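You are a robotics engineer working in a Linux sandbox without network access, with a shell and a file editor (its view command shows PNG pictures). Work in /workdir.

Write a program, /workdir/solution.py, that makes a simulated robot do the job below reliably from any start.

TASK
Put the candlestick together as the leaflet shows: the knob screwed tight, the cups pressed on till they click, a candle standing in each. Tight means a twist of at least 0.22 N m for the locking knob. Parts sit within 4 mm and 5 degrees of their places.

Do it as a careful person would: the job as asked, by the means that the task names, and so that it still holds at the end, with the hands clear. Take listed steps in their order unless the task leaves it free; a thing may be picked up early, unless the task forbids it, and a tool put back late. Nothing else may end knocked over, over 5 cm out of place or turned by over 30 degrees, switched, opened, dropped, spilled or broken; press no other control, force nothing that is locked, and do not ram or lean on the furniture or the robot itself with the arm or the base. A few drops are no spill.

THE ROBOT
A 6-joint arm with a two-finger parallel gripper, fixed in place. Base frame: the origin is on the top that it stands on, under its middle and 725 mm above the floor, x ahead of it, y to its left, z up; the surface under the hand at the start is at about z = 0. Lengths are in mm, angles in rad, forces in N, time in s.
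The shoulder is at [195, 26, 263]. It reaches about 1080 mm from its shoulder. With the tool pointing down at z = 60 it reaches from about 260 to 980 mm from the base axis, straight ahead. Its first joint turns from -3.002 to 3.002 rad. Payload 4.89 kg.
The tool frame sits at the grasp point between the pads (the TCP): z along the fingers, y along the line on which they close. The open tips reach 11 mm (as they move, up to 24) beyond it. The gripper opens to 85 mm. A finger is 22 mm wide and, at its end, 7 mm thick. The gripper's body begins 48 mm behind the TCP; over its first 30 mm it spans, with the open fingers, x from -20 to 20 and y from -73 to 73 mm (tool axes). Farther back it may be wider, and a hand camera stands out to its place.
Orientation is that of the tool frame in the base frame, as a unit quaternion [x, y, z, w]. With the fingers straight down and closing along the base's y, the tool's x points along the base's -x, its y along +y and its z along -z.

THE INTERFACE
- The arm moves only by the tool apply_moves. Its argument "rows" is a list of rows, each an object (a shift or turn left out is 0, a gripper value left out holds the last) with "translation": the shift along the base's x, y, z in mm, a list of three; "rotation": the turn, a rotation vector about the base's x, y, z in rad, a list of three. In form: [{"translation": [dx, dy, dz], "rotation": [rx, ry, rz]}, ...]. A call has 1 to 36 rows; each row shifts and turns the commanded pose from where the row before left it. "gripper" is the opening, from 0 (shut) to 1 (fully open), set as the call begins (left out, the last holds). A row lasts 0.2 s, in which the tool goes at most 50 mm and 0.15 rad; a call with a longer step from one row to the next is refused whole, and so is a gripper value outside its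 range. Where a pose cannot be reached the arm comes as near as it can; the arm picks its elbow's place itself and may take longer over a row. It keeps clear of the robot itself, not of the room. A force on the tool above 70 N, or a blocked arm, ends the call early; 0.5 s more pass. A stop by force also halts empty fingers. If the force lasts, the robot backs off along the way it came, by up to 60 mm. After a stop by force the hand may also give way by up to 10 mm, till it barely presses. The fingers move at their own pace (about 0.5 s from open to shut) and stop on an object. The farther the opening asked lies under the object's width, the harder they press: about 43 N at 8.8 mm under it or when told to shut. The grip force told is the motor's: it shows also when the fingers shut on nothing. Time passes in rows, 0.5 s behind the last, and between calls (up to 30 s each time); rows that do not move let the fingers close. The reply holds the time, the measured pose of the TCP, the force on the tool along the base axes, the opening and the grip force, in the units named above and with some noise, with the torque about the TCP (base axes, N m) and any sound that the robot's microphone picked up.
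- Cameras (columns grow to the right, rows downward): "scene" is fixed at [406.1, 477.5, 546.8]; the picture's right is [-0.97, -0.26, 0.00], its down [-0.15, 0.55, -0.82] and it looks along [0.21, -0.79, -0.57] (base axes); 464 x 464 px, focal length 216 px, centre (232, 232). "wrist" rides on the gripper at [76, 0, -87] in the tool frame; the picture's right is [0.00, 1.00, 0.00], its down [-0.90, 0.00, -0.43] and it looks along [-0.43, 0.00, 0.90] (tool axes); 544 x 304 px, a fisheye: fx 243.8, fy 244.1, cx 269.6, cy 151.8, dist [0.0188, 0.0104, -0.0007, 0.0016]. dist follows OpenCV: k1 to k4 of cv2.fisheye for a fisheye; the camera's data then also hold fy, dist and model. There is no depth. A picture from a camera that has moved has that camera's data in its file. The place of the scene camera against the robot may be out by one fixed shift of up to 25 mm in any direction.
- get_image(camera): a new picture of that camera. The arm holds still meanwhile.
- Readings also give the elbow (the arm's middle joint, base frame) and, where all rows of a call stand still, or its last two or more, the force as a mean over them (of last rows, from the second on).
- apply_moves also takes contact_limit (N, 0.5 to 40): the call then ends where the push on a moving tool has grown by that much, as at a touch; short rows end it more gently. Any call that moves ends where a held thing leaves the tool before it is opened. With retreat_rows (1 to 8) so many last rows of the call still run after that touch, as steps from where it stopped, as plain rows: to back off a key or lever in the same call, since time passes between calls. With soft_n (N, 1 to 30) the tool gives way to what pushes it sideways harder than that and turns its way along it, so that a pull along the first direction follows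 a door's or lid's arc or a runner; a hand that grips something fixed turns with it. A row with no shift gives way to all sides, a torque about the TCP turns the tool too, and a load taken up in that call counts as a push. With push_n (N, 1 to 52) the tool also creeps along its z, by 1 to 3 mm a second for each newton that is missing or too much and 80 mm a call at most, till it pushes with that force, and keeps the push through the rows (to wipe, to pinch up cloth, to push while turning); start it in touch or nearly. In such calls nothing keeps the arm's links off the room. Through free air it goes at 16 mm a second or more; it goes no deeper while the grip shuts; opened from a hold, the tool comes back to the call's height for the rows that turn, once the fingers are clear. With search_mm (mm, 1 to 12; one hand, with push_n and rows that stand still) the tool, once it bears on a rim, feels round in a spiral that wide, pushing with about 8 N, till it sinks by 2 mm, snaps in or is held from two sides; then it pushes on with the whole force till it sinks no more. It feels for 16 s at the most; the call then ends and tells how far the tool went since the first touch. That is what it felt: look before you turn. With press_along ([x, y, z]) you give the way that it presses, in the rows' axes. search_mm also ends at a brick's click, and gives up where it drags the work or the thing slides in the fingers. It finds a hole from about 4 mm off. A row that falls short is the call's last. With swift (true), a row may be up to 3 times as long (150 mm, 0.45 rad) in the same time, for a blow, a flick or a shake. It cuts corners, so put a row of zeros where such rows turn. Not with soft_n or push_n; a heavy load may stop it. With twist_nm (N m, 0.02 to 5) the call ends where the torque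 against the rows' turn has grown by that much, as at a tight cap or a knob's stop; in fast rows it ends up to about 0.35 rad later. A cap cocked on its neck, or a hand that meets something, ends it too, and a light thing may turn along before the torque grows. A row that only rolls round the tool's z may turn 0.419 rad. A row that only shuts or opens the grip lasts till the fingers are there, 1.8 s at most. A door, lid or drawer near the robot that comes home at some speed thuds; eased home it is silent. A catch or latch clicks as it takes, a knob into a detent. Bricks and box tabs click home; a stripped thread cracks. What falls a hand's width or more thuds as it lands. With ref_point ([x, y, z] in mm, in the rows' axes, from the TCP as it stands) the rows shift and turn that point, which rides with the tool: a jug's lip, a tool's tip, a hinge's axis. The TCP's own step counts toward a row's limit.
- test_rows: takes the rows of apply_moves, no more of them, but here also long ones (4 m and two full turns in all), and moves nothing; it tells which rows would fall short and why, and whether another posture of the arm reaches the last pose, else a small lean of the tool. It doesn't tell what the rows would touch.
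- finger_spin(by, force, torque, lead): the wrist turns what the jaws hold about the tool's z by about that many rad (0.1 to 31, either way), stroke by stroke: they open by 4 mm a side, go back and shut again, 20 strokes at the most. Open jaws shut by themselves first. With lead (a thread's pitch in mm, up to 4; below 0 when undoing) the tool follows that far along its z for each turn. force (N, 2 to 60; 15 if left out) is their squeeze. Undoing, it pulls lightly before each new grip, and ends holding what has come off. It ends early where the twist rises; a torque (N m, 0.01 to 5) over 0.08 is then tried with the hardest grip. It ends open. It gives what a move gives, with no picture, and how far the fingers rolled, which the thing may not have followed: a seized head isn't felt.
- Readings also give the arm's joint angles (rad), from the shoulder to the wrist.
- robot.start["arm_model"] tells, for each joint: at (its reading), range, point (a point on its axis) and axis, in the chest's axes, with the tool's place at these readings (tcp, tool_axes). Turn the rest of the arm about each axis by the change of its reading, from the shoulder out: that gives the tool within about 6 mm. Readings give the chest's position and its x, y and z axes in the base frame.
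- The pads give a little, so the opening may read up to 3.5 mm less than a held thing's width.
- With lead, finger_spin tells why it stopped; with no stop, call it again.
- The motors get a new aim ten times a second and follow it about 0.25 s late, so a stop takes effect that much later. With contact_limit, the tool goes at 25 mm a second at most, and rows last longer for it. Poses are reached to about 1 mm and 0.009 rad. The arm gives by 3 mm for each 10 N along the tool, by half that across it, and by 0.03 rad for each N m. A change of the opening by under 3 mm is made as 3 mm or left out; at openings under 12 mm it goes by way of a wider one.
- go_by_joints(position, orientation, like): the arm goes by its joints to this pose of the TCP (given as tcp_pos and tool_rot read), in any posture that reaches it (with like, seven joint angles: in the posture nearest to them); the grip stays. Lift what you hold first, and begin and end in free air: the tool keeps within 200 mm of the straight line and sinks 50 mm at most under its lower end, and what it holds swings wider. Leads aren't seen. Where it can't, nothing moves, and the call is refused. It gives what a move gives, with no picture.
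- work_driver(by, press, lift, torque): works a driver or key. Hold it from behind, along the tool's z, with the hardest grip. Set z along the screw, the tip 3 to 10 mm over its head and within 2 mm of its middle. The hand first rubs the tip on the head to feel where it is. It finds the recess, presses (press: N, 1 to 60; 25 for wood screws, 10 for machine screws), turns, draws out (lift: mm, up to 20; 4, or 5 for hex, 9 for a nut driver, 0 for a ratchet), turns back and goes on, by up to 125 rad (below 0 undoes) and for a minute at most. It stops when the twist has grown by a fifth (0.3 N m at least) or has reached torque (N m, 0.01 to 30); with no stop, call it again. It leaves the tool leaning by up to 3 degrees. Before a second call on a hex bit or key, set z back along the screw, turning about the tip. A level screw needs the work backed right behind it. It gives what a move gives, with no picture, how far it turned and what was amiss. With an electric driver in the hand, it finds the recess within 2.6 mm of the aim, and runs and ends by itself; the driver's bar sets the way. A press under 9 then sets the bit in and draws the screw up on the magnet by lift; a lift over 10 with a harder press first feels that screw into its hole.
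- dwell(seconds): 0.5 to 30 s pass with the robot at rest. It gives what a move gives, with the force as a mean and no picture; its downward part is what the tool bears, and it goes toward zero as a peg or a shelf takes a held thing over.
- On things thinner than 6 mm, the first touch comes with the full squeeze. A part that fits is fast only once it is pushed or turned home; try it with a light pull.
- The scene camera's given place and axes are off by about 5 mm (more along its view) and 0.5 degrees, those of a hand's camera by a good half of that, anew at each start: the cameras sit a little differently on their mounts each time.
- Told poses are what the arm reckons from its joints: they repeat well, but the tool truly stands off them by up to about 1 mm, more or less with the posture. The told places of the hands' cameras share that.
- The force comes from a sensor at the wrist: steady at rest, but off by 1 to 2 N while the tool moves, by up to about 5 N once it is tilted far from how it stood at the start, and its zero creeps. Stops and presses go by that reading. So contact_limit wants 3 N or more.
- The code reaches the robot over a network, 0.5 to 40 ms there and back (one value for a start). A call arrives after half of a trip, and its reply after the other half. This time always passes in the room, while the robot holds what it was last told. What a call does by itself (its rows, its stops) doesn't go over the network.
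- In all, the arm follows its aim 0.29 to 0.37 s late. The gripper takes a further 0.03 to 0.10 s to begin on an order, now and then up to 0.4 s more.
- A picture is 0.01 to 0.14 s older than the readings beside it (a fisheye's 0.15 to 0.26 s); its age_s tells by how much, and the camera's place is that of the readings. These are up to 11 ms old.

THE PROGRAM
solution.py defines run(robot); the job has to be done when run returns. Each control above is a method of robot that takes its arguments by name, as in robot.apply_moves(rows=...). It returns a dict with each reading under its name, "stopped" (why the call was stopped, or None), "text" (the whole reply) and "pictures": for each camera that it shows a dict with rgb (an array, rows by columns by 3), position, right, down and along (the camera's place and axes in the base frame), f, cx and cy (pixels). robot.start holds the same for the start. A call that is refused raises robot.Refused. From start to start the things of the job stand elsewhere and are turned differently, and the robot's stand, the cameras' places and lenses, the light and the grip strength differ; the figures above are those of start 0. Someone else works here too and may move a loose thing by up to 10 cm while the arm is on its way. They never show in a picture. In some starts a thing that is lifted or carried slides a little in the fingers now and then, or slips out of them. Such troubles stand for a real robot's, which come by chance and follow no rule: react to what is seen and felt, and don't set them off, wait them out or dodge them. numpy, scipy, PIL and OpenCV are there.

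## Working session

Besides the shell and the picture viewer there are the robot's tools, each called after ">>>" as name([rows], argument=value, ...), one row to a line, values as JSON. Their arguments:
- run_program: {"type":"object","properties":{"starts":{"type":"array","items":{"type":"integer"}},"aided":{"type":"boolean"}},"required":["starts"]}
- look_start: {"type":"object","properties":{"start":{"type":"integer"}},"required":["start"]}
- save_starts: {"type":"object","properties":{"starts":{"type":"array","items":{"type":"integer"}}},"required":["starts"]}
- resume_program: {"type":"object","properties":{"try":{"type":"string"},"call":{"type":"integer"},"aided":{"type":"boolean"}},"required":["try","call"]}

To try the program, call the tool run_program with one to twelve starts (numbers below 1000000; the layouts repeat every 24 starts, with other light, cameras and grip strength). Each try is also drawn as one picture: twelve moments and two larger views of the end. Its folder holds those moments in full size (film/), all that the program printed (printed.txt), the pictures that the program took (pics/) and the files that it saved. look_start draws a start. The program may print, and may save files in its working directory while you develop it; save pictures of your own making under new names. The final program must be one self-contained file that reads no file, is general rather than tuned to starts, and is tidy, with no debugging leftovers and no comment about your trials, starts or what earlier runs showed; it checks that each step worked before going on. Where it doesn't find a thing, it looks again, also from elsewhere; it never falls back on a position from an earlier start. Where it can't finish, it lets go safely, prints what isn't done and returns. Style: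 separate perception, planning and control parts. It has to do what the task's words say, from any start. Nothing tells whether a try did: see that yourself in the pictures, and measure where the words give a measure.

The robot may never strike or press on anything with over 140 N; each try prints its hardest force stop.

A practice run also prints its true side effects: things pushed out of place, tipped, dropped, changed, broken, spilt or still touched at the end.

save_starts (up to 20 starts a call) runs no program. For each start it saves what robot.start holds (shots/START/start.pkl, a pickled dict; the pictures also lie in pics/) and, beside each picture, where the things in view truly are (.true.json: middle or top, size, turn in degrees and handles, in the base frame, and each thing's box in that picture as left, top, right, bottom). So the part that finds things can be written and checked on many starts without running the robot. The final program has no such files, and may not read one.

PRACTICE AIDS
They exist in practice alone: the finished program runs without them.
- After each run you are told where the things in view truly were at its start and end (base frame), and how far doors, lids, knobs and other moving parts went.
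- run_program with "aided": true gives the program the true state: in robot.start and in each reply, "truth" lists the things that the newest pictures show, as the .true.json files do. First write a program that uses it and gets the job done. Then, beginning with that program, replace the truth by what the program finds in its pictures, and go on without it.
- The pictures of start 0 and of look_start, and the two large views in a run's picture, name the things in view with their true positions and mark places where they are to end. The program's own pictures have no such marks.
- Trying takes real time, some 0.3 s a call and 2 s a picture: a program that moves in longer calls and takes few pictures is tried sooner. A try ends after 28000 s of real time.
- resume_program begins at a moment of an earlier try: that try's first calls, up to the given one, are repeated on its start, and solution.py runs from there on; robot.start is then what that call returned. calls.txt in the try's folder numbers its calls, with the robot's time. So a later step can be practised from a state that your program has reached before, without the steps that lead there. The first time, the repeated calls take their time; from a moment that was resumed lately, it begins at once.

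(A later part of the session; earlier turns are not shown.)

```bash
cd /workdir; ls; wc -l src/*.py; cat dev/mk.sh; cat src/a_geometry.py src/b_shapes.py src/c_world.py
```

```text
bak
dev
pics
runs
shots
solution.py
src
start0
view
  104 src/a_geometry.py
  247 src/b_shapes.py
  129 src/c_world.py
  253 src/d_camera.py
  110 src/e_chart.py
  138 src/f_recognise.py
   63 src/g_kin.py
  252 src/h_plan.py
  141 src/i_hand.py
  183 src/j_scout.py
  294 src/k_job.py
 1914 total
#!/bin/bash
cd /workdir; cat src/[a-z]_*.py dev/harness.py "$@" > solution.py
"""Assemble the candlestick: four arms into the foot, the knob, four cups, four candles.

Lengths are in mm and angles in rad.  A pose is a 4 x 4 matrix in the base frame.
"""
import re
from dataclasses import dataclass
from functools import lru_cache
from itertools import product

import cv2
import numpy as np
from scipy.ndimage import maximum_filter
from scipy.spatial.transform import Rotation

# ======================================================================================
# Geometry
# ======================================================================================

EX, EY, UP = np.eye(3)
deg = np.radians


def frame(rotation=None, position=(0, 0, 0)):
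    pose = np.eye(4)
    if rotation is not None:
        pose[:3, :3] = rotation
    pose[:3, 3] = position
    return pose


def turn(vector):
    return Rotation.from_rotvec(vector).as_matrix()


def turn_vector(rotation):
    return Rotation.from_matrix(rotation).as_rotvec()


def upright(x, y, z=0.0, yaw=0.0):
    return frame(turn(yaw * UP), (x, y, z))


def shifted(pose, shift):
    return frame(pose[:3, :3], pose[:3, 3] + shift)


def turned(pose, vector, about=None):
    """The pose turned by a rotation vector about a point (its own origin by default)."""
    about = pose[:3, 3] if about is None else about
    rotation = turn(vector)
    return frame(rotation @ pose[:3, :3], about + rotation @ (pose[:3, 3] - about))


def inverse(pose):
    return frame(pose[:3, :3].T, -pose[:3, :3].T @ pose[:3, 3])


def carry(pose, points):
    return np.asarray(points, float) @ pose[:3, :3].T + pose[:3, 3]


def unit(vectors):
    return vectors / (np.linalg.norm(vectors, axis=-1, keepdims=True) + 1e-12)


def norm(vector):
    return float(np.linalg.norm(vector))


def wrap(angle):
    return (angle + np.pi) % (2 * np.pi) - np.pi


def bearing(vector):
    return float(np.arctan2(vector[1], vector[0]))


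def level(yaw):
    return np.array([np.cos(yaw), np.sin(yaw), 0.0])


def angle_between(a, b):
    return float(np.arccos(np.clip(unit(a) @ unit(b), -1, 1)))


def alike(first, second, distance):
    """Whether two poses are within a distance of each other and turned much the same."""
    return norm(first[:3, 3] - second[:3, 3]) < distance and norm(first[:3, :3] - second[:3, :3]) < 0.3


def tilt_of(pose):
    return angle_between(pose[:3, 2], UP)


def straightened(pose, about=None):
    """The pose turned the shortest way so that its z points up."""
    return turned(pose, unit(np.cross(pose[:3, 2], UP)) * tilt_of(pose), about)


def pointing_down(heading, lean=0.0):
    """Tool rotation with the camera facing the heading; a lean swings the tips that way too."""
    return turn(heading * UP) @ turn(-lean * EY) @ np.diag([-1.0, 1.0, -1.0])


# ======================================================================================
# Shapes of the kit, of what stands round it, and of the hand
# ======================================================================================
# A shape tells how far points are from it.  The kit's shapes also give sample points on the
# edges that an eye may see, as rows of (point, tangent, outward direction of an outline).
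# A "solid" is a pair of a shape and its pose.

FOOT_TOP, STUD_TOP = 101.0, 115.0
ARM_TOP, PEG_RADIUS = 102.0, 109.7      # an arm's frame is that of the foot it hangs in
CUP_FLOOR = 15.2


def edge_rows(points, tangents, outward):
    points = np.atleast_2d(points)
    return np.hstack([points, np.broadcast_to(tangents, points.shape),
                      np.broadcast_to(outward, points.shape)])


def line_edge(start, end, outward=(0, 0, 0), spacing=3.0, margin=1.8):
    start, end = np.array(start, float), np.array(end, float)
    length = norm(end - start)
    count = max(1, round((length - 2 * margin) / spacing) + 1)
    along = np.linspace(margin, length - margin, count) if count > 1 else np.array([length / 2])
    tangent = (end - start) / length
    return edge_rows(start + along[:, None] * tangent, tangent, outward)


def turned_rows(rows, pose):
    """Edge samples given in a frame, expressed in the frame that holds this pose."""
    return np.c_[carry(pose, rows[:, :3]), (rows[:, 3:].reshape(-1, 3) @ pose[:3, :3].T).reshape(-1, 6)]


def box_distance(offsets):
    """Signed distance from a box, from how far a point is beyond each pair of its faces."""
    return np.linalg.norm(np.maximum(offsets, 0), axis=-1) + np.minimum(offsets.max(-1), 0)


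class Outline:
    """A closed plane outline, counter-clockwise, with a table of signed distances."""

    def __init__(self, corners):
        self.corners = np.array(corners, float)
        sides = unit(np.roll(self.corners, -1, axis=0) - self.corners)
        self.normals = np.c_[sides[:, 1], -sides[:, 0]]
        self.sharp = (self.normals * np.roll(self.normals, 1, axis=0)).sum(1) < np.cos(deg(38))
        self.cell = max(0.25, np.ptp(self.corners, axis=0).max() / 600)
        self.low, self.high = self.corners.min(0) - 40, self.corners.max(0) + 40
        inner = np.zeros(np.ceil((self.high - self.low) / self.cell).astype(int)[::-1] + 2, np.uint8)
        cv2.fillPoly(inner, [np.round((self.corners - self.low) / self.cell).astype(np.int32)], 1)
        outside, inside = (cv2.distanceTransform(a, cv2.DIST_L2, 5) for a in (1 - inner, inner))
        self.table = (outside - inside + inner) * self.cell

    def distance(self, u, v):
        a, b = np.clip(u, self.low[0], self.high[0]), np.clip(v, self.low[1], self.high[1])
        rows, columns = ((c - low) / self.cell + 0.5 for c, low in ((b, self.low[1]), (a, self.low[0])))
        return self.table[rows.astype(int), columns.astype(int)] + np.hypot(u - a, v - b)


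class Shape:
    """corners span the shape; it looks the same again after a turn about z by period (0: any turn)."""

    def __init__(self, corners, colour=None, period=2 * np.pi):
        self.corners, self.colour, self.period = np.array(corners, float), colour, period
        self.middle = (self.corners.min(0) + self.corners.max(0)) / 2
        self.reach = float(np.linalg.norm(self.corners - self.middle, axis=1).max()) + 1

    def holds(self, points):
        return self.distance(points) < -0.3

    def underside(self, pose):
        return float(carry(pose, self.corners)[:, 2].min())

    @lru_cache(maxsize=None)
    def filling(self, spacing):
        """Points on a grid that fill the shape."""
        axes = [np.linspace(low, high, int((high - low) / spacing) + 2)
                for low, high in zip(self.corners.min(0), self.corners.max(0))]
        points = np.stack(np.meshgrid(*[(a[1:] + a[:-1]) / 2 for a in axes]), axis=-1).reshape(-1, 3)
        return points[self.distance(points) < spacing / 4]


class Slab(Shape):
    """An outline in the x-z plane, with a thickness along y."""

    def __init__(self, corners, thickness, colour=None, period=2 * np.pi):
        self.outline, self.half = Outline(corners), thickness / 2
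        super().__init__([(x, y, z) for x, z in corners for y in (-self.half, self.half)], colour, period)

    def distance(self, points):
        across = np.abs(points[..., 1]) - self.half
        return box_distance(np.stack([self.outline.distance(points[..., 0], points[..., 2]), across], axis=-1))

    @lru_cache(maxsize=None)
    def _creases(self):
        """Edge samples with the normals of the two faces that meet there, and if sharply."""
        corners, normals = (np.insert(a, 1, 0, axis=1) for a in (self.outline.corners, self.outline.normals))
        side, creases = self.half * EY, []
        for k, (corner, following) in enumerate(zip(corners, np.roll(corners, -1, axis=0))):
            creases += [(line_edge(corner + s * side, following + s * side, spacing=3.5), normals[k], s * EY, True)
                        for s in (1, -1)]
            creases.append((line_edge(corner - side, corner + side, spacing=1.0, margin=2.0),
                            normals[k - 1], normals[k], self.outline.sharp[k]))
        counts = [len(crease[0]) for crease in creases]
        rows, *faces = zip(*creases)
        return np.vstack(rows), *(np.repeat(values, counts, axis=0) for values in faces)

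    def edges(self, eye):
        rows, first, second, sharp = self._creases()
        facing = np.array([(normals * unit(eye - rows[:, :3])).sum(1) for normals in (first, second)])
        rim = (facing.max(0) > 0.1) & (facing.min(0) <= 0)
        return np.c_[rows[:, :6], (first + second) * rim[:, None]][rim | sharp & (facing.min(0) > 0)]


class Lathe(Shape):
    """A body of revolution about z, from its (radius, z) profile; faint corners show only as outlines."""

    def __init__(self, profile, colour=None, faint=(), spacing=3.0):
        self.profile, self.faint, self.spacing = np.array(profile, float), faint, spacing
        self.outline = Outline(profile + [(-r, z) for r, z in profile[-2:0:-1]])
        super().__init__([r * level(k * np.pi / 6) + z * UP for r, z in profile[1:-1] for k in range(12)], colour, 0.0)

    def distance(self, points):
        return self.outline.distance(np.hypot(points[..., 0], points[..., 1]), points[..., 2])

    def edges(self, eye):
        return np.vstack([part(k, eye) for k in range(1, len(self.profile) - 1) for part in (self._ring, self._flanks)])

    def _ring(self, k, eye):
        radius, z = self.profile[k]
        angles = np.linspace(0, 2 * np.pi, max(12, int(2 * np.pi * radius / self.spacing)), False)
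        radial = np.c_[np.cos(angles), np.sin(angles), 0 * angles]
        points = radius * radial + z * UP
        normals = [n[0] * radial + n[1] * UP for n in self.outline.normals[k - 1:k + 1]]
        facing = np.array([(n * unit(eye - points)).sum(1) for n in normals])
        rim = (facing.max(0) > 0) & (facing.min(0) <= 0)
        crease = (facing.min(0) > 0) & self.outline.sharp[k] & (k not in self.faint)
        tangents = np.c_[-radial[:, 1], radial[:, 0], 0 * angles]
        return edge_rows(points, tangents, (normals[0] + normals[1]) * rim[:, None])[rim | crease]

    def _flanks(self, k, eye):
        (r0, z0), (r1, z1) = self.profile[k:k + 2]
        rows = [np.zeros((0, 9))]
        if z1 - z0 > 2.4:
            cosine = (r0 + (r1 - r0) / (z1 - z0) * (eye[2] - z0)) / (norm(eye[:2]) + 1e-9)
            for side in (1, -1) if abs(cosine) < 0.9 else ():
                radial = level(bearing(eye) + side * np.arccos(cosine))
                rows.append(line_edge(r0 * radial + z0 * UP, r1 * radial + z1 * UP, radial))
        return np.vstack(rows)


class Union(Shape):
    """Several solids taken as one shape."""

    def __init__(self, solids, colour=None):
        self.solids = solids
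        super().__init__(np.vstack([carry(pose, shape.corners) for shape, pose in solids]), colour)

    def distance(self, points):
        return np.min([shape.distance(carry(inverse(pose), points)) for shape, pose in self.solids], axis=0)

    def edges(self, eye):
        return np.vstack([turned_rows(shape.edges(carry(inverse(pose), eye)), pose) for shape, pose in self.solids])


class FootShape(Shape):
    """A round plate, a neck, and a square box with a slot in each wall round the stud."""

    OUTER, INNER, SLOT, SILL, FLOOR = 28.0, 20.0, 5.5, 80.0, 50.0
    plate = Lathe([(0, 0), (72, 0), (72, 10.4), (0, 10.4)], 'black', faint=(1, 2), spacing=7.0)
    core = Lathe([(0, 10), (23, 10), (14, 25), (14, 56), (4, 56), (4, STUD_TOP), (0, STUD_TOP)])

    def __init__(self):
        a, b, g = self.OUTER, self.INNER, self.SLOT
        corners = [(a, g), (a, a), (g, a), (g, b), (b, b), (b, g)]
        quarter = np.vstack([line_edge((*p, FOOT_TOP), (*q, FOOT_TOP), spacing=2.5)
                             for p, q in zip(corners, corners[1:] + corners[:1])])
        self.top = np.vstack([turned_rows(quarter, upright(0, 0, 0, k * np.pi / 2)) for k in range(4)])
        super().__init__(np.vstack([self.plate.corners, self.core.corners]), 'black', np.pi / 2)

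    def distance(self, points):
        x, y, z = np.abs(points[..., 0]), np.abs(points[..., 1]), points[..., 2]
        box = box_distance(np.stack([x - self.OUTER, y - self.OUTER, np.maximum(self.FLOOR - z, z - FOOT_TOP)], -1))
        hollow = np.maximum(np.minimum(self.INNER - np.maximum(x, y), z - self.FLOOR - 6),
                            np.minimum(self.SLOT - np.minimum(x, y), z - self.SILL))
        return np.min([np.maximum(box, hollow), self.plate.distance(points), self.core.distance(points)], axis=0)

    def edges(self, eye):
        return np.vstack([self.top, self.plate.edges(eye)])


class HandShape(Shape):
    """What the fingers and their links hide from the hand's camera, a little oversize."""

    def __init__(self, width):
        self.half, self.tip = width / 2, tip_reach(width)
        super().__init__(list(product((-21, 21), (-self.half - 62, self.half + 62), (-75, self.tip + 2))))

    def holds(self, points):
        x, y, back = np.abs(points[..., 0]), np.abs(points[..., 1]), self.tip - points[..., 2]
        pads = (x < 12.5) & (y > self.half - 1.2) & (y < self.half + 10 + 0.25 * back) & (back > -1.5) & (back < 45)
        gap = min(self.half - 1.2, 9)
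        inner = np.interp(back, [36, 52, 71, 72], [self.half - 1.2, max(self.half - 8, gap), gap, -1])
        outer = np.interp(back, [36, 52, 100], [self.half + 30, self.half + 42, 75])
        return pads | (x < 21) & (y > inner) & (y < outer) & (back > 36) & (back < 100)

    def distance(self, points):
        return np.where(self.holds(points), -1.0, 10.0)


def tip_reach(width):
    """How far the finger tips lie beyond the TCP at this opening."""
    return 24.0 - 13.0 * (max(width, 0.0) / 85.0) ** 2.2


@lru_cache(maxsize=None)
def hand_shape(width):
    return HandShape(width)


def block(length, width, height, colour=None):
    return Slab([(-length / 2, 0), (length / 2, 0), (length / 2, height), (-length / 2, height)], width, colour, np.pi)


def post(radius, height, colour=None):
    return Lathe([(0, 0), (radius, 0), (radius, height), (0, height)], colour)


FOOT = FootShape()
ARM = Union([(Slab([(10.5, 58), (19.5, 58), (19.5, 80), (28.5, 80), (28.5, 58), (85, 58), (98, 61), (108, 68),
                    (115, 78), (119, 90), (120, 96), (120, 102), (100, 102), (97.3, 91.5), (95, 85.5), (90.5, 81.3),
                    (84, 79.5), (58, 79.5), (52, 81), (47.5, 84.7), (44.3, 92), (41.5, 102), (10.5, 102)], 10.0),
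              np.eye(4)),
             (Lathe([(0, 101), (4, 101), (4, 112.3), (3, 114), (0, 114)], faint=(1, 2, 3), spacing=1.6),
              upright(110, 0))], 'blue')
KNOB = Lathe([(0, 0), (23, 0), (23, 3.9), (11.6, 3.9), (11.6, 17), (16.2, 17), (16.2, 33), (10.8, 39.1), (0, 39.1)],
             'red', faint=(3, 4))
CUP = Lathe([(0, 0), (7.5, 0), (7.5, 12), (19.8, 15.6), (19.8, 16.4), (13, 15.3), (13, 33), (13.4, 34.9),
             (11.5, 35.2), (11, 32), (11, CUP_FLOOR), (0, CUP_FLOOR)], 'yellow', faint=(2, 4, 5, 9, 10))
CANDLE = Lathe([(0, 0), (8.6, 0), (10.1, 3.3), (10.2, 81), (9.2, 85.5), (7, 92), (4.5, 94.5), (1.5, 96), (0, 96)], 'yellow')

ARM_RACK, CANDLE_RACK, CUP_RACK = block(120, 165, 22, 'rack'), block(200, 60, 28, 'wood'), block(220, 54, 14, 'wood')
MUG = post(55, 110, 'teal')
LEAFLET = Slab([(-98, 0), (100, 0), (100, 265), (52, 265)], 420)       # the sheet faces -x
WALL = Slab([(170, 0), (400, 0), (400, 1200), (170, 1200)], 900)        # in the leaflet's frame
STAND = [(block(300, 444, 33), upright(0, 0, 68)), (post(80, 330), upright(60, 0)), (post(45, 900), upright(-95, -165))]


# ======================================================================================
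# The kit, and what is believed about the table
# ======================================================================================

PAD_HALF = 11.0


@dataclass(eq=False)
class Grip:
    pose: np.ndarray      # the tool in the part's frame
    width: float
    cost: float
    family: tuple         # shared by grips that differ only by a turn about a round part's axis


def grips(x, height, width, depths, pitches, spins=None, cost=0.0, centred=False):
    """Grips round an upright line through x, with the pads above a height or centred on it.

    The tips pass the line by one of the depths, of which the first is the best.
    """
    found = []
    for (rank, depth), pitch in product(enumerate(depths), pitches):
        rise = 0.0 if centred else depth * np.cos(deg(pitch)) + PAD_HALF * abs(np.sin(deg(pitch)))
        for spin in range(0, 360, 15) if spins is None else spins:
            rotation = pointing_down(deg(spin), deg(pitch))
            pose = frame(rotation, (x, 0, height + rise) + (depth - tip_reach(width)) * rotation[:, 2])
            found.append(Grip(pose, width, cost + 8 * rank ** 2 + 0.4 * abs(pitch) + 6 * bool(pitch),
                              (x, depth, pitch, spins and spin, width)))
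    return found


@dataclass(eq=False)
class Kind:
    name: str
    shape: Shape
    grips: list
    rests: tuple          # the tilts in which it can lie on the table
    holder: Shape         # the rack that it comes in ...
    raised: float         # ... and the height of its underside there
    carrier: 'Kind'       # what it is mounted on; None for the foot
    seats: list           # its places, each in the frame of its carrier
    entry: float          # how far above its seat it first meets the carrier
    slack: float          # how far above its seat it may stop when it has entered
    hover: float          # how far above its seat both can be seen well
    most_lean: float      # how far the hand may lean in mounting it


PITCHES = range(-80, 81, 10)
ARMS = Kind('arm', ARM,
            [grip for x, spin in product((45, 55, 66), (0, 180))
             for grip in grips(x, 70.5, 10.0, (20,), range(-40, 41, 10), (spin,), 0.6 * (x - 45) + spin / 15)]
            + grips(28, 81.5, 35.0, (5, 2, 0), range(-55, 56, 5), (90, 270)),
            (deg(90), deg(-90)), ARM_RACK, 12.0, None, [upright(0, 0, 0, k * np.pi / 2) for k in range(4)],
            entry=44, slack=4.5, hover=66, most_lean=deg(32))
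KNOBS = Kind('knob', KNOB, grips(0, 13.5, 32.3, (11, 6, 2), PITCHES),
             (deg(103), deg(180)), None, 0.0, None, [upright(0, 0, ARM_TOP)],
             entry=14, slack=11, hover=45, most_lean=deg(6))
CUPS = Kind('cup', CUP, grips(0, 17.4, 26.9, (10, 5, 2), PITCHES)
            + grips(0, 15.0, 39.0, (9,), [side * pitch for side in (1, -1) for pitch in range(60, 131, 10)], cost=60, centred=True),
            (deg(50), deg(107), deg(180)), CUP_RACK, 14.0, ARMS, [upright(PEG_RADIUS, 0, ARM_TOP + 0.5)] * 4,
            entry=12, slack=4.5, hover=52, most_lean=deg(23))
CANDLES = Kind('candle', CANDLE, grips(0, 42.5, 19.8, (20, 8, 0), PITCHES),
               (deg(90),), CANDLE_RACK, 6.0, CUPS, [upright(0, 0, CUP_FLOOR)] * 4,
               entry=21, slack=5, hover=55, most_lean=deg(62))
KINDS = ARMS, KNOBS, CUPS, CANDLES      # in the leaflet's order


def resting(shape, place, yaw=0.0, tilt=0.0, height=0.0, spin=0.0):
    """The pose of a shape that is rolled by tilt, has its middle over a place and its underside at a height."""
    rotation = turn(yaw * UP) @ turn(tilt * EX) @ turn(spin * UP)
    middle = rotation @ shape.middle
    return frame(rotation, (place[0] - middle[0], place[1] - middle[1], height - shape.underside(frame(rotation))))


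@dataclass(eq=False)
class Part:
    kind: Kind
    pose: np.ndarray
    sure: bool = True     # False while only its rough place is known

    @property
    def solid(self):
        return self.kind.shape, self.pose

    @property
    def middle(self):
        return carry(self.pose, self.kind.shape.middle)


class World:
    """Where the fixtures, the foot, the loose parts and the mounted parts are believed to be."""

    def __init__(self):
        self.fixtures = {}      # shape: pose
        self.holders = {}       # shape: pose
        self.foot = None
        self.loose = []
        self.mounted = {}       # (kind, index): pose in the foot's frame
        self.chart = None       # the last view of the whole table
        self.airspace = Outline([(-90, -220), (250, -220), (250, 150), (-90, 150)])     # known to be free of walls

    def widen_airspace(self, places):
        corners = np.vstack([self.airspace.corners, places]).astype(np.float32)
        self.airspace = Outline(cv2.convexHull(corners)[:, 0])

    def placed(self, kind, index):
        """The solid of a mounted part, or of the foot."""
        return (FOOT, self.foot) if kind is None else (kind.shape, self.foot @ self.mounted[kind, index])

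    def seat(self, kind, index):
        return straightened(self.placed(kind.carrier, index)[1] @ kind.seats[index])

    def free_seats(self, kind):
        return [index for index in range(len(kind.seats)) if (kind, index) not in self.mounted]

    def surroundings(self):
        return STAND + list(self.fixtures.items())

    def candlestick(self, left_out=()):
        """The solids of the foot and of what is mounted, but for a (kind, index) place."""
        places = [] if self.foot is None else [(None, 0), *self.mounted]
        return [self.placed(*place) for place in places if place != left_out]

    def solids(self, left_out=None):
        """All that is known, but for one loose part."""
        return (self.surroundings() + list(self.holders.items()) + self.candlestick()
                + [part.solid for part in self.loose if part is not left_out])
```

```bash
cd /workdir; cat src/i_hand.py src/j_scout.py
```

```text
# ======================================================================================
# Control: the hand
# ======================================================================================

STILL = {'translation': [0.0, 0.0, 0.0]}
FULL_OPENING, LOOKING_OPENING = 85.0, 14.0
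GIVE = np.array([0.15, 0.15, 0.3])      # mm that the arm gives for each N


class Setback(Exception):
    """A step did not work, and may be tried again."""


class Hindered(Setback):
    """A move through what seemed free air fell short."""


class Slipped(Setback):
    """The held part has left the fingers."""

    def __init__(self, part):
        super().__init__(f'the {part.kind.name} slipped out of the fingers')
        self.part = part


def rows_through(poses, step=49.5, angle=0.148):
    """Rows that lead from the first pose through the others in straight lines."""
    rows = []
    for start, goal in zip(poses, poses[1:]):
        shift = goal[:3, 3] - start[:3, 3]
        vector = turn_vector(goal[:3, :3] @ start[:3, :3].T)
        count = int(max(1, np.ceil(norm(shift) / step), np.ceil(norm(vector) / angle)))
        rows += [{'translation': (shift / count).tolist(), 'rotation': (vector / count).tolist()}] * count
    return rows


class Hand:
    """The robot's hand: moves to absolute poses, grips, feels, listens and takes pictures."""

    def __init__(self, robot, world):
        self.robot, self.world = robot, world
        self.reading = robot.start
        self.optics = Optics()
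        self.settled = False
        self.held = None            # the held part, with its pose in the tool's frame
        self.held_width = 0.0
        self.free_force = np.zeros(3)
        self.clicked = False
        self.barred = []            # poses on the way to which the arm met something

    @property
    def pose(self):
        return frame(Rotation.from_quat(self.reading['tool_rot']).as_matrix(), self.reading['tcp_pos'])

    @property
    def width(self):
        return float(self.reading['grip_width'])

    @property
    def load(self):
        """The force on the tool beyond what it felt in free air."""
        return np.array(self.reading['force'], float) - self.free_force

    def balls(self, opening=None):
        widths = {round(self.width), round(self.width if opening is None else opening)}
        return np.vstack([hand_balls(width) for width in widths] + ([part_balls(*self.held.solid)] if self.held else []))

    def call(self, name, **arguments):
        self.reading = getattr(self.robot, name)(**arguments)
        self.settled = False
        self.clicked |= bool(re.search(r'heard:.*(snap|click)', self.reading['text']))
        if self.held and self.width < self.held_width - 6:
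            part, self.held = Part(self.held.kind, self.pose @ self.held.pose, sure=False), None
            raise Slipped(part)
        return self.reading['stopped']

    def run(self, rows, opening=None, **options):
        """Run rows; tells why they were cut short, if so."""
        if opening is not None:
            options['gripper'] = float(np.clip(opening / FULL_OPENING, 0, 1))
        for first in range(0, len(rows), 36):
            if self.call('apply_moves', rows=rows[first:first + 36], **options):
                return self.reading['stopped']
        self.settled = rows[-2:] == [STILL] * 2
        return None

    def move(self, *goals, step=49.5, settle=0, opening=None):
        """Go through free air, by way of the poses."""
        stopped = self.run(rows_through([self.pose, *goals], step) + [STILL] * settle, opening)
        if stopped and self.held:
            self.run([STILL] * 2)
        if stopped or goals and norm(self.pose[:3, 3] - goals[-1][:3, 3]) > (5 if settle else 15):
            raise Hindered(f'a move fell short ({stopped})')

    def feel(self, goal, limit, step=5.0):
        """Go gently to a pose, or until something is touched."""
        return self.run(rows_through([self.pose, goal], step), contact_limit=limit)

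    def relieve(self):
        """Give way to what the tool presses on."""
        for _ in range(3):
            if norm(self.load) > 4:
                self.run([{'translation': (GIVE * self.load).tolist()}, STILL])

    def open_to(self, opening):
        self.held = None
        self.move(settle=2, opening=opening)

    def close_on(self, width):
        """Grip firmly; False if what is between the pads has another width."""
        self.move(settle=3, opening=max(width - 12, 0))
        return abs(self.width - width) < 0.1 * width + 1

    def can_follow(self, poses):
        thinned = poses[:-4:len(poses) // 25 + 1] + poses[-4:]
        return not self.robot.test_rows(rows=rows_through([self.pose, *thinned], 1000, 3)).get('would fall short')

    def travel(self, ways, opening=None):
        """Go to the first pose of the first way that can be followed to its end; tells which."""
        balls, solids = self.balls(opening), self.world.solids()
        untried = [number for number, way in enumerate(ways) if not any(alike(way[0], pose, 60) for pose in self.barred)]
        for number in untried[:40]:
            first, *rest = ways[number]
            route = plan_route(self.pose, first, balls, solids)
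            if route and self.can_follow(route + rest):
                try:
                    self.move(*route, settle=2, opening=opening)
                except Hindered:
                    self.barred.append(first)
                    raise
                self.free_force = np.array(self.reading['force'], float)
                return number
            note('no way', number, route is not None)  #DEV
        raise Setback('there is no free way for the arm')

    def look(self):
        if not self.settled:
            self.move(settle=2)
        return View(self.robot.get_image(camera='wrist')['pictures']['wrist'], self.optics, self.width)


# ======================================================================================
# Control: looking for things
# ======================================================================================

def facing(point):
    """The camera's heading over a point when the wrist is not rolled."""
    return float(Posture.swing_for(point))


class Scout:
    """Takes the camera to where things can be seen, and keeps the world up to date."""

    def __init__(self, hand, world):
        self.hand, self.world = hand, world
        self.misses = []        # (kind, place) where a close look showed no such part

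    def view(self, target, heading, lean, distance, floor=HEADROOM):
        """A picture of the target from the wished viewpoint or the nearest free one."""
        hand = self.hand
        opening = None if hand.held else LOOKING_OPENING
        poses = plan_viewpoints(self.world, target, heading, lean, distance, hand.balls(opening), floor)
        hand.travel([[pose] for pose in poses], opening)
        view = hand.look()
        if hand.held:
            view.own_parts.append((hand.held.kind.shape, view.tool @ hand.held.pose))
        return view

    def overview(self, place, heading):
        """A picture of the table round a place, from high up."""
        offset = (place - SHOULDER) * [1, 1, 0]
        target = SHOULDER * [1, 1, 0] + unit(offset) * np.clip(norm(offset), 330, 700)
        return self.view(target, heading + np.pi * (abs(wrap(heading - facing(target))) > 2.2), -0.3, 420)

    def views_round(self, target, distance, twist=0.0, floor=HEADROOM):
        """Three pictures of the target, from different sides."""
        sides = [(-1.6, -0.3), (0.0, 0.35), (1.6, 0.0)][::1 if Posture(self.hand.pose).roll > 0 else -1]
        return [self.view(target, facing(target) + side + twist, lean, distance, floor) for side, lean in sides]

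    def lookouts(self):
        """Places all round the work, to look at when something is missing."""
        home = bearing((self.hand.pose if self.world.foot is None else self.world.foot)[:3, 3] - SHOULDER)
        return [SHOULDER + radius * level(home + swing)
                for swing in (0, 0.6, -0.6, 1.2, -1.2) for radius in (380, 700) if abs(home + swing) < 2.1]

    def survey(self):
        """Find the leaflet and the foot, calibrate the camera on the foot, and find the parts."""
        hand, world, start = self.hand, self.world, self.hand.pose[:3, 3]
        pictures = hand.robot.start['pictures']
        first = [View(pictures['scene'], Optics()), View(pictures['wrist'], hand.optics, hand.width)]
        views = []
        for side in (0.75, -0.75):
            pose = within_reach(frame(pointing_down(facing(start) + side, -0.15), (*start[:2], 400)))
            hand.move(*glide(hand.pose, pose), settle=2, opening=LOOKING_OPENING)
            views.append(hand.look())
        hand.optics.learn_cast(views, start)
        first[0].optics.learn_cast(first[:1], start)
        leaflet = find_leaflet(Chart(first + views, STAND))
        note('leaflet', leaflet is not None and (leaflet[:2, 3], np.degrees(bearing(leaflet[:3, 0]))))  #DEV
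        if leaflet is not None:
            world.fixtures.update({LEAFLET: leaflet, WALL: leaflet})
        world.widen_airspace(Chart(first + views, world.surroundings()).bare_table())
        views += self.find_foot(first + views, self.calibrate)
        chart = Chart(views, world.surroundings() + world.candlestick())
        racks = [carry(pose, kind.shape.middle) for kind in (CANDLES, ARMS)
                 for _, pose in chart.spot(kind.shape, height=kind.raised, least=0.1)[:1]]
        heading = bearing(racks[0] - racks[-1]) + np.pi / 2 if racks else facing(start)
        places = racks[:1] + [world.foot[:3, 3]] + racks[1:]
        views += [self.overview(place + 80 * unit((start - place) * [1, 1, 0]), heading) for place in places]
        self.take_stock(views)

    def calibrate(self, guess):
        views = self.views_round(guess[:3, 3] + 90 * UP, 170)
        self.hand.optics.error = np.eye(4)
        return calibrate_on_foot(views, guess), views

    def find_foot(self, views, measure):
        """Spot the foot in these views or in new ones, and measure it from close by; gives the close views."""
        world, tried = self.world, []
        for place in self.lookouts():
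            spots = [pose for _, pose in Chart(views, world.surroundings()).spot(FOOT.plate, least=0.12)
                     if 200 < norm((pose[:3, 3] - SHOULDER)[:2]) < 850 and all(norm(pose[:3, 3] - p) > 15 for p in tried)]
            if spots:
                tried.append(spots[0][:3, 3])
                fit, close = measure(spots[0])
                note('foot', tried[-1], fit.quality, fit.pose[:3, 3], self.hand.optics.error[:3, 3])  #DEV
                if fit.quality > SURE:
                    world.foot = fit.pose
                    return close
                views = views + close
            views = views + [self.overview(place, facing(place) + 0.8)]
        raise Setback('the foot was not found')

    def find_foot_again(self):
        """Find the foot after it has been moved."""
        world, former = self.world, self.world.foot
        top = max(carry(pose, shape.corners)[:, 2].max() for shape, pose in world.candlestick())

        def measure(guess):
            guess = frame(former[:3, :3], guess[:3, 3])
            views = self.views_round(guess[:3, 3] + 90 * UP, top + 120, floor=top)
            return fit_foot(views, guess, [(kind.shape, guess @ pose) for (kind, _), pose in world.mounted.items()]), views

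        centre = former[:3, 3]
        self.find_foot([self.view(centre, facing(centre) + side, -0.3, 450, top) for side in (0.8, -0.8)], measure)

    def take_stock(self, views, fallen=None):
        """Find the loose parts anew; those of one kind may have fallen over."""
        world = self.world
        world.chart = chart = Chart(views, world.surroundings() + world.candlestick())
        world.widen_airspace(chart.bare_table())
        world.loose = []
        for kind in (ARMS, CANDLES, KNOBS, CUPS):
            def ruled_out(place):
                return sum(other is kind and norm((place - missed)[:2]) < 25 for other, missed in self.misses) > 1

            count = len(world.free_seats(kind))
            parts = spot_parts(chart, kind, count, ruled_out, kind is fallen) if count else []
            world.loose += parts
            if parts and kind.holder:
                pose = spot_near(chart, kind.holder, [part.middle for part in parts], 500 if kind is CUPS else 100, 0.3)
                if pose is not None:
                    world.holders[kind.holder] = pose
            if kind is CANDLES:
                chart.cover([part.solid for part in parts if part.sure])
        mug = spot_near(chart, MUG, [world.foot[:3, 3]], 900, 0.2)
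        if mug is not None:
            world.fixtures[MUG] = mug

    def search(self, kind, near=None):
        """Look over the table again for parts of a kind, first round a given place."""
        world, places = self.world, [] if near is None else [near]
        for place in [part.middle for part in world.loose] + [world.foot[:3, 3]]:
            if all(norm((place - other)[:2]) > 190 for other in places):
                places.append(place)
        views = [self.overview(places[0], facing(places[0]) - 0.9)]
        views += [self.overview(place, facing(place) + 0.9) for place in places]
        further = self.lookouts()
        while True:
            self.take_stock(views, kind)
            if any(part.kind is kind for part in world.loose):
                return
            if not further:
                raise Setback(f'no loose {kind.name} was found')
            views += [self.overview(place, facing(place) + side) for place, side in zip(further, (0.7, -0.7))]
            further = further[2:]

    def examine(self, part):
        """Look at a loose part from three sides to learn how it lies; False, and forget it, if it is not there."""
        world, kind = self.world, part.kind
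        views = self.views_round(part.middle, 230, twist=0.8 * (len(self.misses) % 2))
        for shape, pose in world.holders.items():
            if shape.distance(carry(inverse(pose), part.middle[None]))[0] < 60:
                fit = best_fit(shape, [pose], views, [6, 6, 0.1, 0, 0, 0.06], [other.solid for other in world.loose])
                note('holder', fit.quality, fit.pose[:3, 3] - pose[:3, 3])  #DEV
                world.holders[shape] = fit.pose if fit.quality > 0.3 else pose
        fit = fit_anyhow(kind, part.pose, views, world.solids(part))
        note('examined', kind.name, fit.quality, carry(fit.pose, kind.shape.middle), np.degrees(tilt_of(fit.pose)))  #DEV
        twin = any(other is not part and overlap(other.solid, (kind.shape, fit.pose)) > 0.5 for other in world.loose)
        if fit.quality < SURE or twin:
            self.misses.append((kind, part.middle))
            world.loose.remove(part)
            return False
        standing = tilt_of(fit.pose) < deg(4) and kind.shape.underside(fit.pose) < 20
        pose = straightened(fit.pose, carry(fit.pose, kind.shape.middle)) if standing else fit.pose
        part.pose, part.sure = levelled(kind.shape, pose), True
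        return True

    def confirm(self, kind, index, views):
        """Check that a mounted part sits at its seat; if not, it counts as loose again."""
        world = self.world
        seat = world.placed(kind, index)[1]
        fit = fit_in_place(kind.shape, seat, views, world.candlestick((kind, index)))
        note('confirm', kind.name, index, fit.quality, (inverse(seat) @ fit.pose)[:3, 3], np.degrees(tilt_of(fit.pose)))  #DEV
        if fit.quality > SURE and sits_at(kind.shape, fit.pose, seat):
            return True
        part, was = Part(kind, seat, sure=False), world.mounted.pop((kind, index))
        world.loose.insert(0, part)
        if self.examine(part) and sits_at(kind.shape, part.pose, seat):
            world.loose.remove(part)
            world.mounted[kind, index] = was
        return (kind, index) in world.mounted
```

```bash
cd /workdir; cat src/k_job.py
```

```text
# ======================================================================================
# Control: the job
# ======================================================================================

THREAD_PITCH = 1.25
TIGHT = 0.3             # N m, with some to spare over the 0.22 asked
MOST_SETBACKS = 9       # for each kind of part


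class Job:
    """Mounts the parts one by one, in the leaflet's order."""

    def __init__(self, robot):
        self.world = World()
        self.hand = Hand(robot, self.world)
        self.scout = Scout(self.hand, self.world)
        self.failed_grips = []

    def run(self):
        self.scout.survey()
        for kind in KINDS:
            self.mount_all(kind)
        self.inspect()

    def mount_all(self, kind):
        setbacks, lost_at = 0, None
        while self.world.free_seats(kind):
            try:
                if not self.hand.held:
                    if lost_at is not None or not self.parts(kind):
                        near, lost_at = lost_at, None
                        self.scout.search(kind, near)
                    part = self.parts(kind)[0]
                    if not self.pick(part):
                        lost_at = part.middle
                        raise Setback(f'a {kind.name} is not where it was')
                if not self.mount():
                    setbacks += 0.4
                    self.put_down()
            except (Setback, self.hand.robot.Refused) as setback:
                print(f'{setback}; trying again')
                note('SETBACK', setback)  #DEV
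                setbacks += 1
                if isinstance(setback, Slipped):
                    lost_at = setback.part.middle
                self.recover()
            if setbacks > MOST_SETBACKS:
                raise Setback(f'too much went wrong with the {kind.name}s')

    def parts(self, kind):
        return [part for part in self.world.loose if part.kind is kind]

    def recover(self):
        """Come clear of whatever the hand is in."""
        hand = self.hand
        hand.relieve()
        if not hand.held:
            hand.open_to(min(hand.width + 12, 55))
        if hand.pose[2, 3] < 200:
            lift = 25 * bool(hand.held)
            hand.feel(backed(hand.pose, 0, lift), 15)
            hand.feel(backed(hand.pose, 50), 15)

    def pick(self, part):
        """Take a loose part in hand; False if it is not there."""
        hand, world, kind = self.hand, self.world, part.kind
        examined = False
        for _ in range(5):
            if not part.sure:
                examined = True
                if not self.scout.examine(part):
                    return False
            picks = [pick for pick in plan_picks(world, part, hand.pose)
                     if sum(alike(pick.tool, tool, 8) for tool in self.failed_grips) < 2]
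            if not picks:
                world.loose.append(world.loose.pop(world.loose.index(part)))
                part.sure = False
                raise Setback(f'there is no way to grip a {kind.name}')
            pick = picks[hand.travel([[backed(pick.tool, STANDOFF), pick.tool] for pick in picks], picks[0].grip.width + SPARE)]
            fit = fit_resting(kind, part.pose, [hand.look()], world.solids(part))
            moved = carry(fit.pose, kind.shape.middle) - part.middle
            note('pick', kind.name, pick.grip.family, round(pick.cost), fit.quality, moved, part.middle)  #DEV
            if fit.quality < SURE and not (examined and fit.quality > 0.3):
                part.sure = False
                continue
            if fit.quality >= SURE:
                part.pose = fit.pose if kind.shape.period or tilt_of(part.pose) > 0.3 else shifted(part.pose, moved)
            if norm(moved) < 6 or fit.quality < SURE:
                self.grip(part, pick)
                return True
        raise Setback(f'a {kind.name} could not be seen well')

    def grip(self, part, pick):
        hand, tool = self.hand, part.pose @ pick.grip.pose
        self.failed_grips.append(tool)
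        hand.move(backed(tool, STANDOFF - 15), backed(tool, 34), opening=pick.grip.width + SPARE)
        part.sure = False
        hand.feel(tool, 7, step=6)
        note('at grip', hand.pose[:3, 3] - tool[:3, 3])  #DEV
        if norm(hand.pose[:3, 3] - tool[:3, 3]) > 3.5:
            raise Setback(f'the fingers met something on their way to a {part.kind.name}')
        if not hand.close_on(pick.grip.width):
            raise Setback(f'the grip on a {part.kind.name} is {hand.width:.0f} mm wide')
        self.failed_grips.pop()
        self.world.loose.remove(part)
        held = inverse(pick.grip.pose)
        held[:3, 3] += (tool[:3, 3] - hand.pose[:3, 3]) @ tool[:3, :3] * [1, 0, 1]
        hand.held, hand.held_width = Part(part.kind, held), hand.width
        hand.move(backed(hand.pose, 0, pick.lift), backed(hand.pose, 40, pick.lift), step=16)

    def measure_held(self, view):
        held = self.hand.held
        fit = fit_held(held, view, [])
        note('held', held.kind.name, fit.quality, carry(fit.pose, held.kind.shape.middle) - held.middle, np.degrees(turn_vector(fit.pose[:3, :3] @ held.pose[:3, :3].T)))  #DEV
        if fit.quality > 0.35:
            held.pose = fit.pose
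        view.own_parts.append((held.kind.shape, view.tool @ held.pose))

    def measure_carrier(self, kind, index, view):
        """Measure what a part is to be mounted on; False if it is not where it was."""
        world, place = self.world, (kind.carrier, index if kind.carrier else 0)
        shape, pose = world.placed(*place)
        fit = fit_in_place(shape, pose, [view], world.candlestick(place))
        note('carrier', index, fit.quality, (inverse(pose) @ fit.pose)[:3, 3], np.degrees(turn_vector(pose[:3, :3].T @ fit.pose[:3, :3])))  #DEV
        if fit.quality < SURE:
            return False
        if kind.carrier:
            world.mounted[place] = inverse(world.foot) @ fit.pose
        else:
            world.foot = fit.pose
        return True

    def mount(self):
        """Mount the held part; False if that cannot be done in this grip."""
        hand, world, kind = self.hand, self.world, self.hand.held.kind
        foot_checked, tries = False, 0
        for _ in range(6):
            placings = plan_mounts(world, kind, hand.held.pose, hand.held_width, hand.pose)
            if not placings or tries == 2:
                break
            placing = placings[hand.travel([[backed(p.tool, 0, kind.hover), p.tool] for p in placings])]
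            view, planned = hand.look(), hand.held.pose
            self.measure_held(view)
            if not self.measure_carrier(kind, placing.index, view) and not foot_checked:
                foot_checked = True
                self.scout.find_foot_again()
                continue
            tool = aligned(placing.tool, hand.held.pose, world.seat(kind, placing.index), not kind.shape.period)
            if norm(tool[:3, 3] - placing.tool[:3, 3]) > 5 or angle_between(planned[:3, 2], hand.held.pose[:3, 2]) > deg(4):
                continue
            tries += 1
            seat = world.seat(kind, placing.index)
            if self.insert(kind, tool) and self.fasten(kind, seat):
                self.release(kind, placing.index, seat)
                return True
            hand.relieve()
            hand.move(backed(hand.pose, 0, tool[2, 3] + kind.hover - hand.pose[2, 3]), step=16)
        return False

    def insert(self, kind, tool):
        """Lower the held part onto its seat, feeling for the way in if it stops short; True if it is in."""
        hand = self.hand

        def height():
            return hand.pose[2, 3] - tool[2, 3]

        hand.clicked = False
        hand.move(backed(tool, 0, kind.entry + 5), step=16, settle=1)
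        touched = hand.feel(backed(tool, 0, -8), 5, step=4)
        note('insert', kind.name, height(), hand.pose[:2, 3] - tool[:2, 3])  #DEV
        before = np.inf
        while kind.slack - 1.5 < height() < before - 2:
            before = height()
            hand.run([STILL] * 2, push_n=10, search_mm=3.5, press_along=[0, 0, -1])
            hand.relieve()
            note('searched', height(), hand.pose[:2, 3] - tool[:2, 3])  #DEV
        return bool(touched) and -7 < height() < kind.slack

    def fasten(self, kind, seat):
        """Make the inserted part fast; False if it is still loose in the fingers."""
        return self.screw(seat) if kind is KNOBS else self.press() if kind is CUPS else True

    def release(self, kind, index, seat):
        """Let go of a mounted part; one that only its weight holds is then looked at."""
        hand, world = self.hand, self.world
        world.mounted[kind, index] = inverse(world.foot) @ seat
        hand.open_to(hand.held_width + SPARE)
        hand.move(backed(hand.pose, STANDOFF), step=25, settle=2)
        if kind in (ARMS, CANDLES) and not self.scout.confirm(kind, index, [hand.look()]):
            raise Setback(f'a {kind.name} does not sit right')

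    def press(self):
        """Press the cup down, harder each time, until it clicks; if it does not, try it with a light pull."""
        hand = self.hand
        for force in (25, 31, 37):
            hand.feel(backed(hand.pose, 0, -GIVE[2] * force - 6), force, step=1.5)
            hand.relieve()
            if hand.clicked:
                return True
        holds = hand.feel(backed(hand.pose, 0, 7), 6, step=1.5)
        hand.relieve()
        return bool(holds)

    def screw(self, seat):
        """Screw the knob on and tighten it; if it binds above its seat, take it off again."""
        hand, knob, width = self.hand, self.hand.held, self.hand.held_width
        self.run_down()
        for _ in range(8):
            stopped = hand.call('finger_spin', by=12, force=20, torque=TIGHT, lead=THREAD_PITCH)
            height = (hand.pose @ knob.pose)[2, 3] - seat[2, 3]
            note('knob', height)  #DEV
            if stopped and 'torque asked' in stopped:
                if abs(height) < 4.5:
                    return True
                break
        for _ in range(3):
            if abs(hand.width - width) > 3:
                hand.call('finger_spin', by=-31, force=30, torque=2 * TIGHT, lead=-THREAD_PITCH)
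        if abs(hand.width - width) > 3:
            self.world.loose.insert(0, Part(KNOBS, seat, sure=False))
            raise Setback('the knob did not go tight')
        hand.held = knob
        return False

    def run_down(self):
        """Turn the inserted knob in long strokes until it resists; ends with open fingers round it."""
        hand, lead = self.hand, THREAD_PITCH / (2 * np.pi)
        centre, height = (hand.pose @ hand.held.pose)[:3, 3], hand.pose[2, 3] - 2.4 * lead
        poses = [shifted(turned(hand.pose, -angle * UP, centre), -(lead * angle + min(angle, 1.0)) * UP)
                 for angle in np.arange(0, 2.5, 0.14)]
        resisted = hand.run(rows_through(poses), twist_nm=0.12)
        for stroke in range(10):
            hand.open_to(hand.held_width + 12)
            if resisted:
                return
            tool = frame(pointing_down(facing(centre) + 2.65), (*centre[:2], height - 5.3 * lead * stroke))
            back = Posture(hand.pose).roll + 2.65
            hand.run(rows_through([turned(hand.pose, share * back * UP) for share in (0, 0.5, 1)], angle=0.41))
            hand.move(tool)
            resisted = not hand.close_on(hand.held_width) or hand.run(
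                [{'translation': [0, 0, -0.41 * lead], 'rotation': [0, 0, -0.41]}] * 13, twist_nm=0.1)
        hand.open_to(hand.held_width + 12)

    def put_down(self):
        """Set the held part on the table, upright if possible, to grip it anew."""
        hand, world, kind = self.hand, self.world, self.hand.held.kind
        places = free_places(world)
        for attempt in range(3):
            planned = hand.held.pose
            placings = plan_put_downs(world, kind, planned, hand.held_width, hand.pose, places, np.inf)
            if not placings:
                raise Setback(f'there is no place to put a {kind.name} down')
            placing = placings[hand.travel([[backed(p.tool, 0, 50), p.tool] for p in placings])]
            self.measure_held(hand.look())
            if angle_between(planned[:3, 2], hand.held.pose[:3, 2]) < deg(5):
                break
        target = placing.tool @ planned
        tool = aligned(placing.tool, hand.held.pose, target, not kind.shape.period)
        hand.move(backed(tool, 0, 9), step=20, settle=1)
        hand.feel(backed(tool, 0, -4), 4, step=2)
        note('put down', kind.name, np.degrees(tilt_of(target)), hand.pose[:3, 3] - tool[:3, 3])  #DEV
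        hand.open_to(hand.held_width + SPARE)
        world.loose.insert(0, Part(kind, levelled(kind.shape, target), sure=tilt_of(target) < 0.1))
        hand.move(backed(hand.pose, STANDOFF), step=20)

    def inspect(self):
        """Look at the finished candlestick, and put back any candle that does not stand in its cup."""
        world = self.world
        views = self.scout.views_round(world.foot[:3, 3] + 130 * UP, 330, floor=225)
        for index in range(len(CANDLES.seats)):
            self.scout.confirm(CANDLES, index, views)
        self.mount_all(CANDLES)

    def finish(self):
        """Let go of anything that is still held, and take the hand up and clear."""
        hand = self.hand
        if hand.held:
            self.put_down()
        hand.travel([[within_reach(shifted(hand.pose, max(0.0, 330 - hand.pose[2, 3]) * UP))]])

    def left_to_do(self):
        return [f'{len(self.world.free_seats(kind))} {kind.name}(s)' for kind in KINDS if self.world.free_seats(kind)]


def run(robot):
    robot = spy(robot)  #DEV
    job = Job(robot)
    for step in (job.run, job.finish):
        try:
            step()
        except (Setback, robot.Refused) as setback:
            print(f'Stopped: {setback}.')
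    left = job.left_to_do()
    print(f'Not mounted: {", ".join(left)}.' if left else 'The candlestick is put together.')
```

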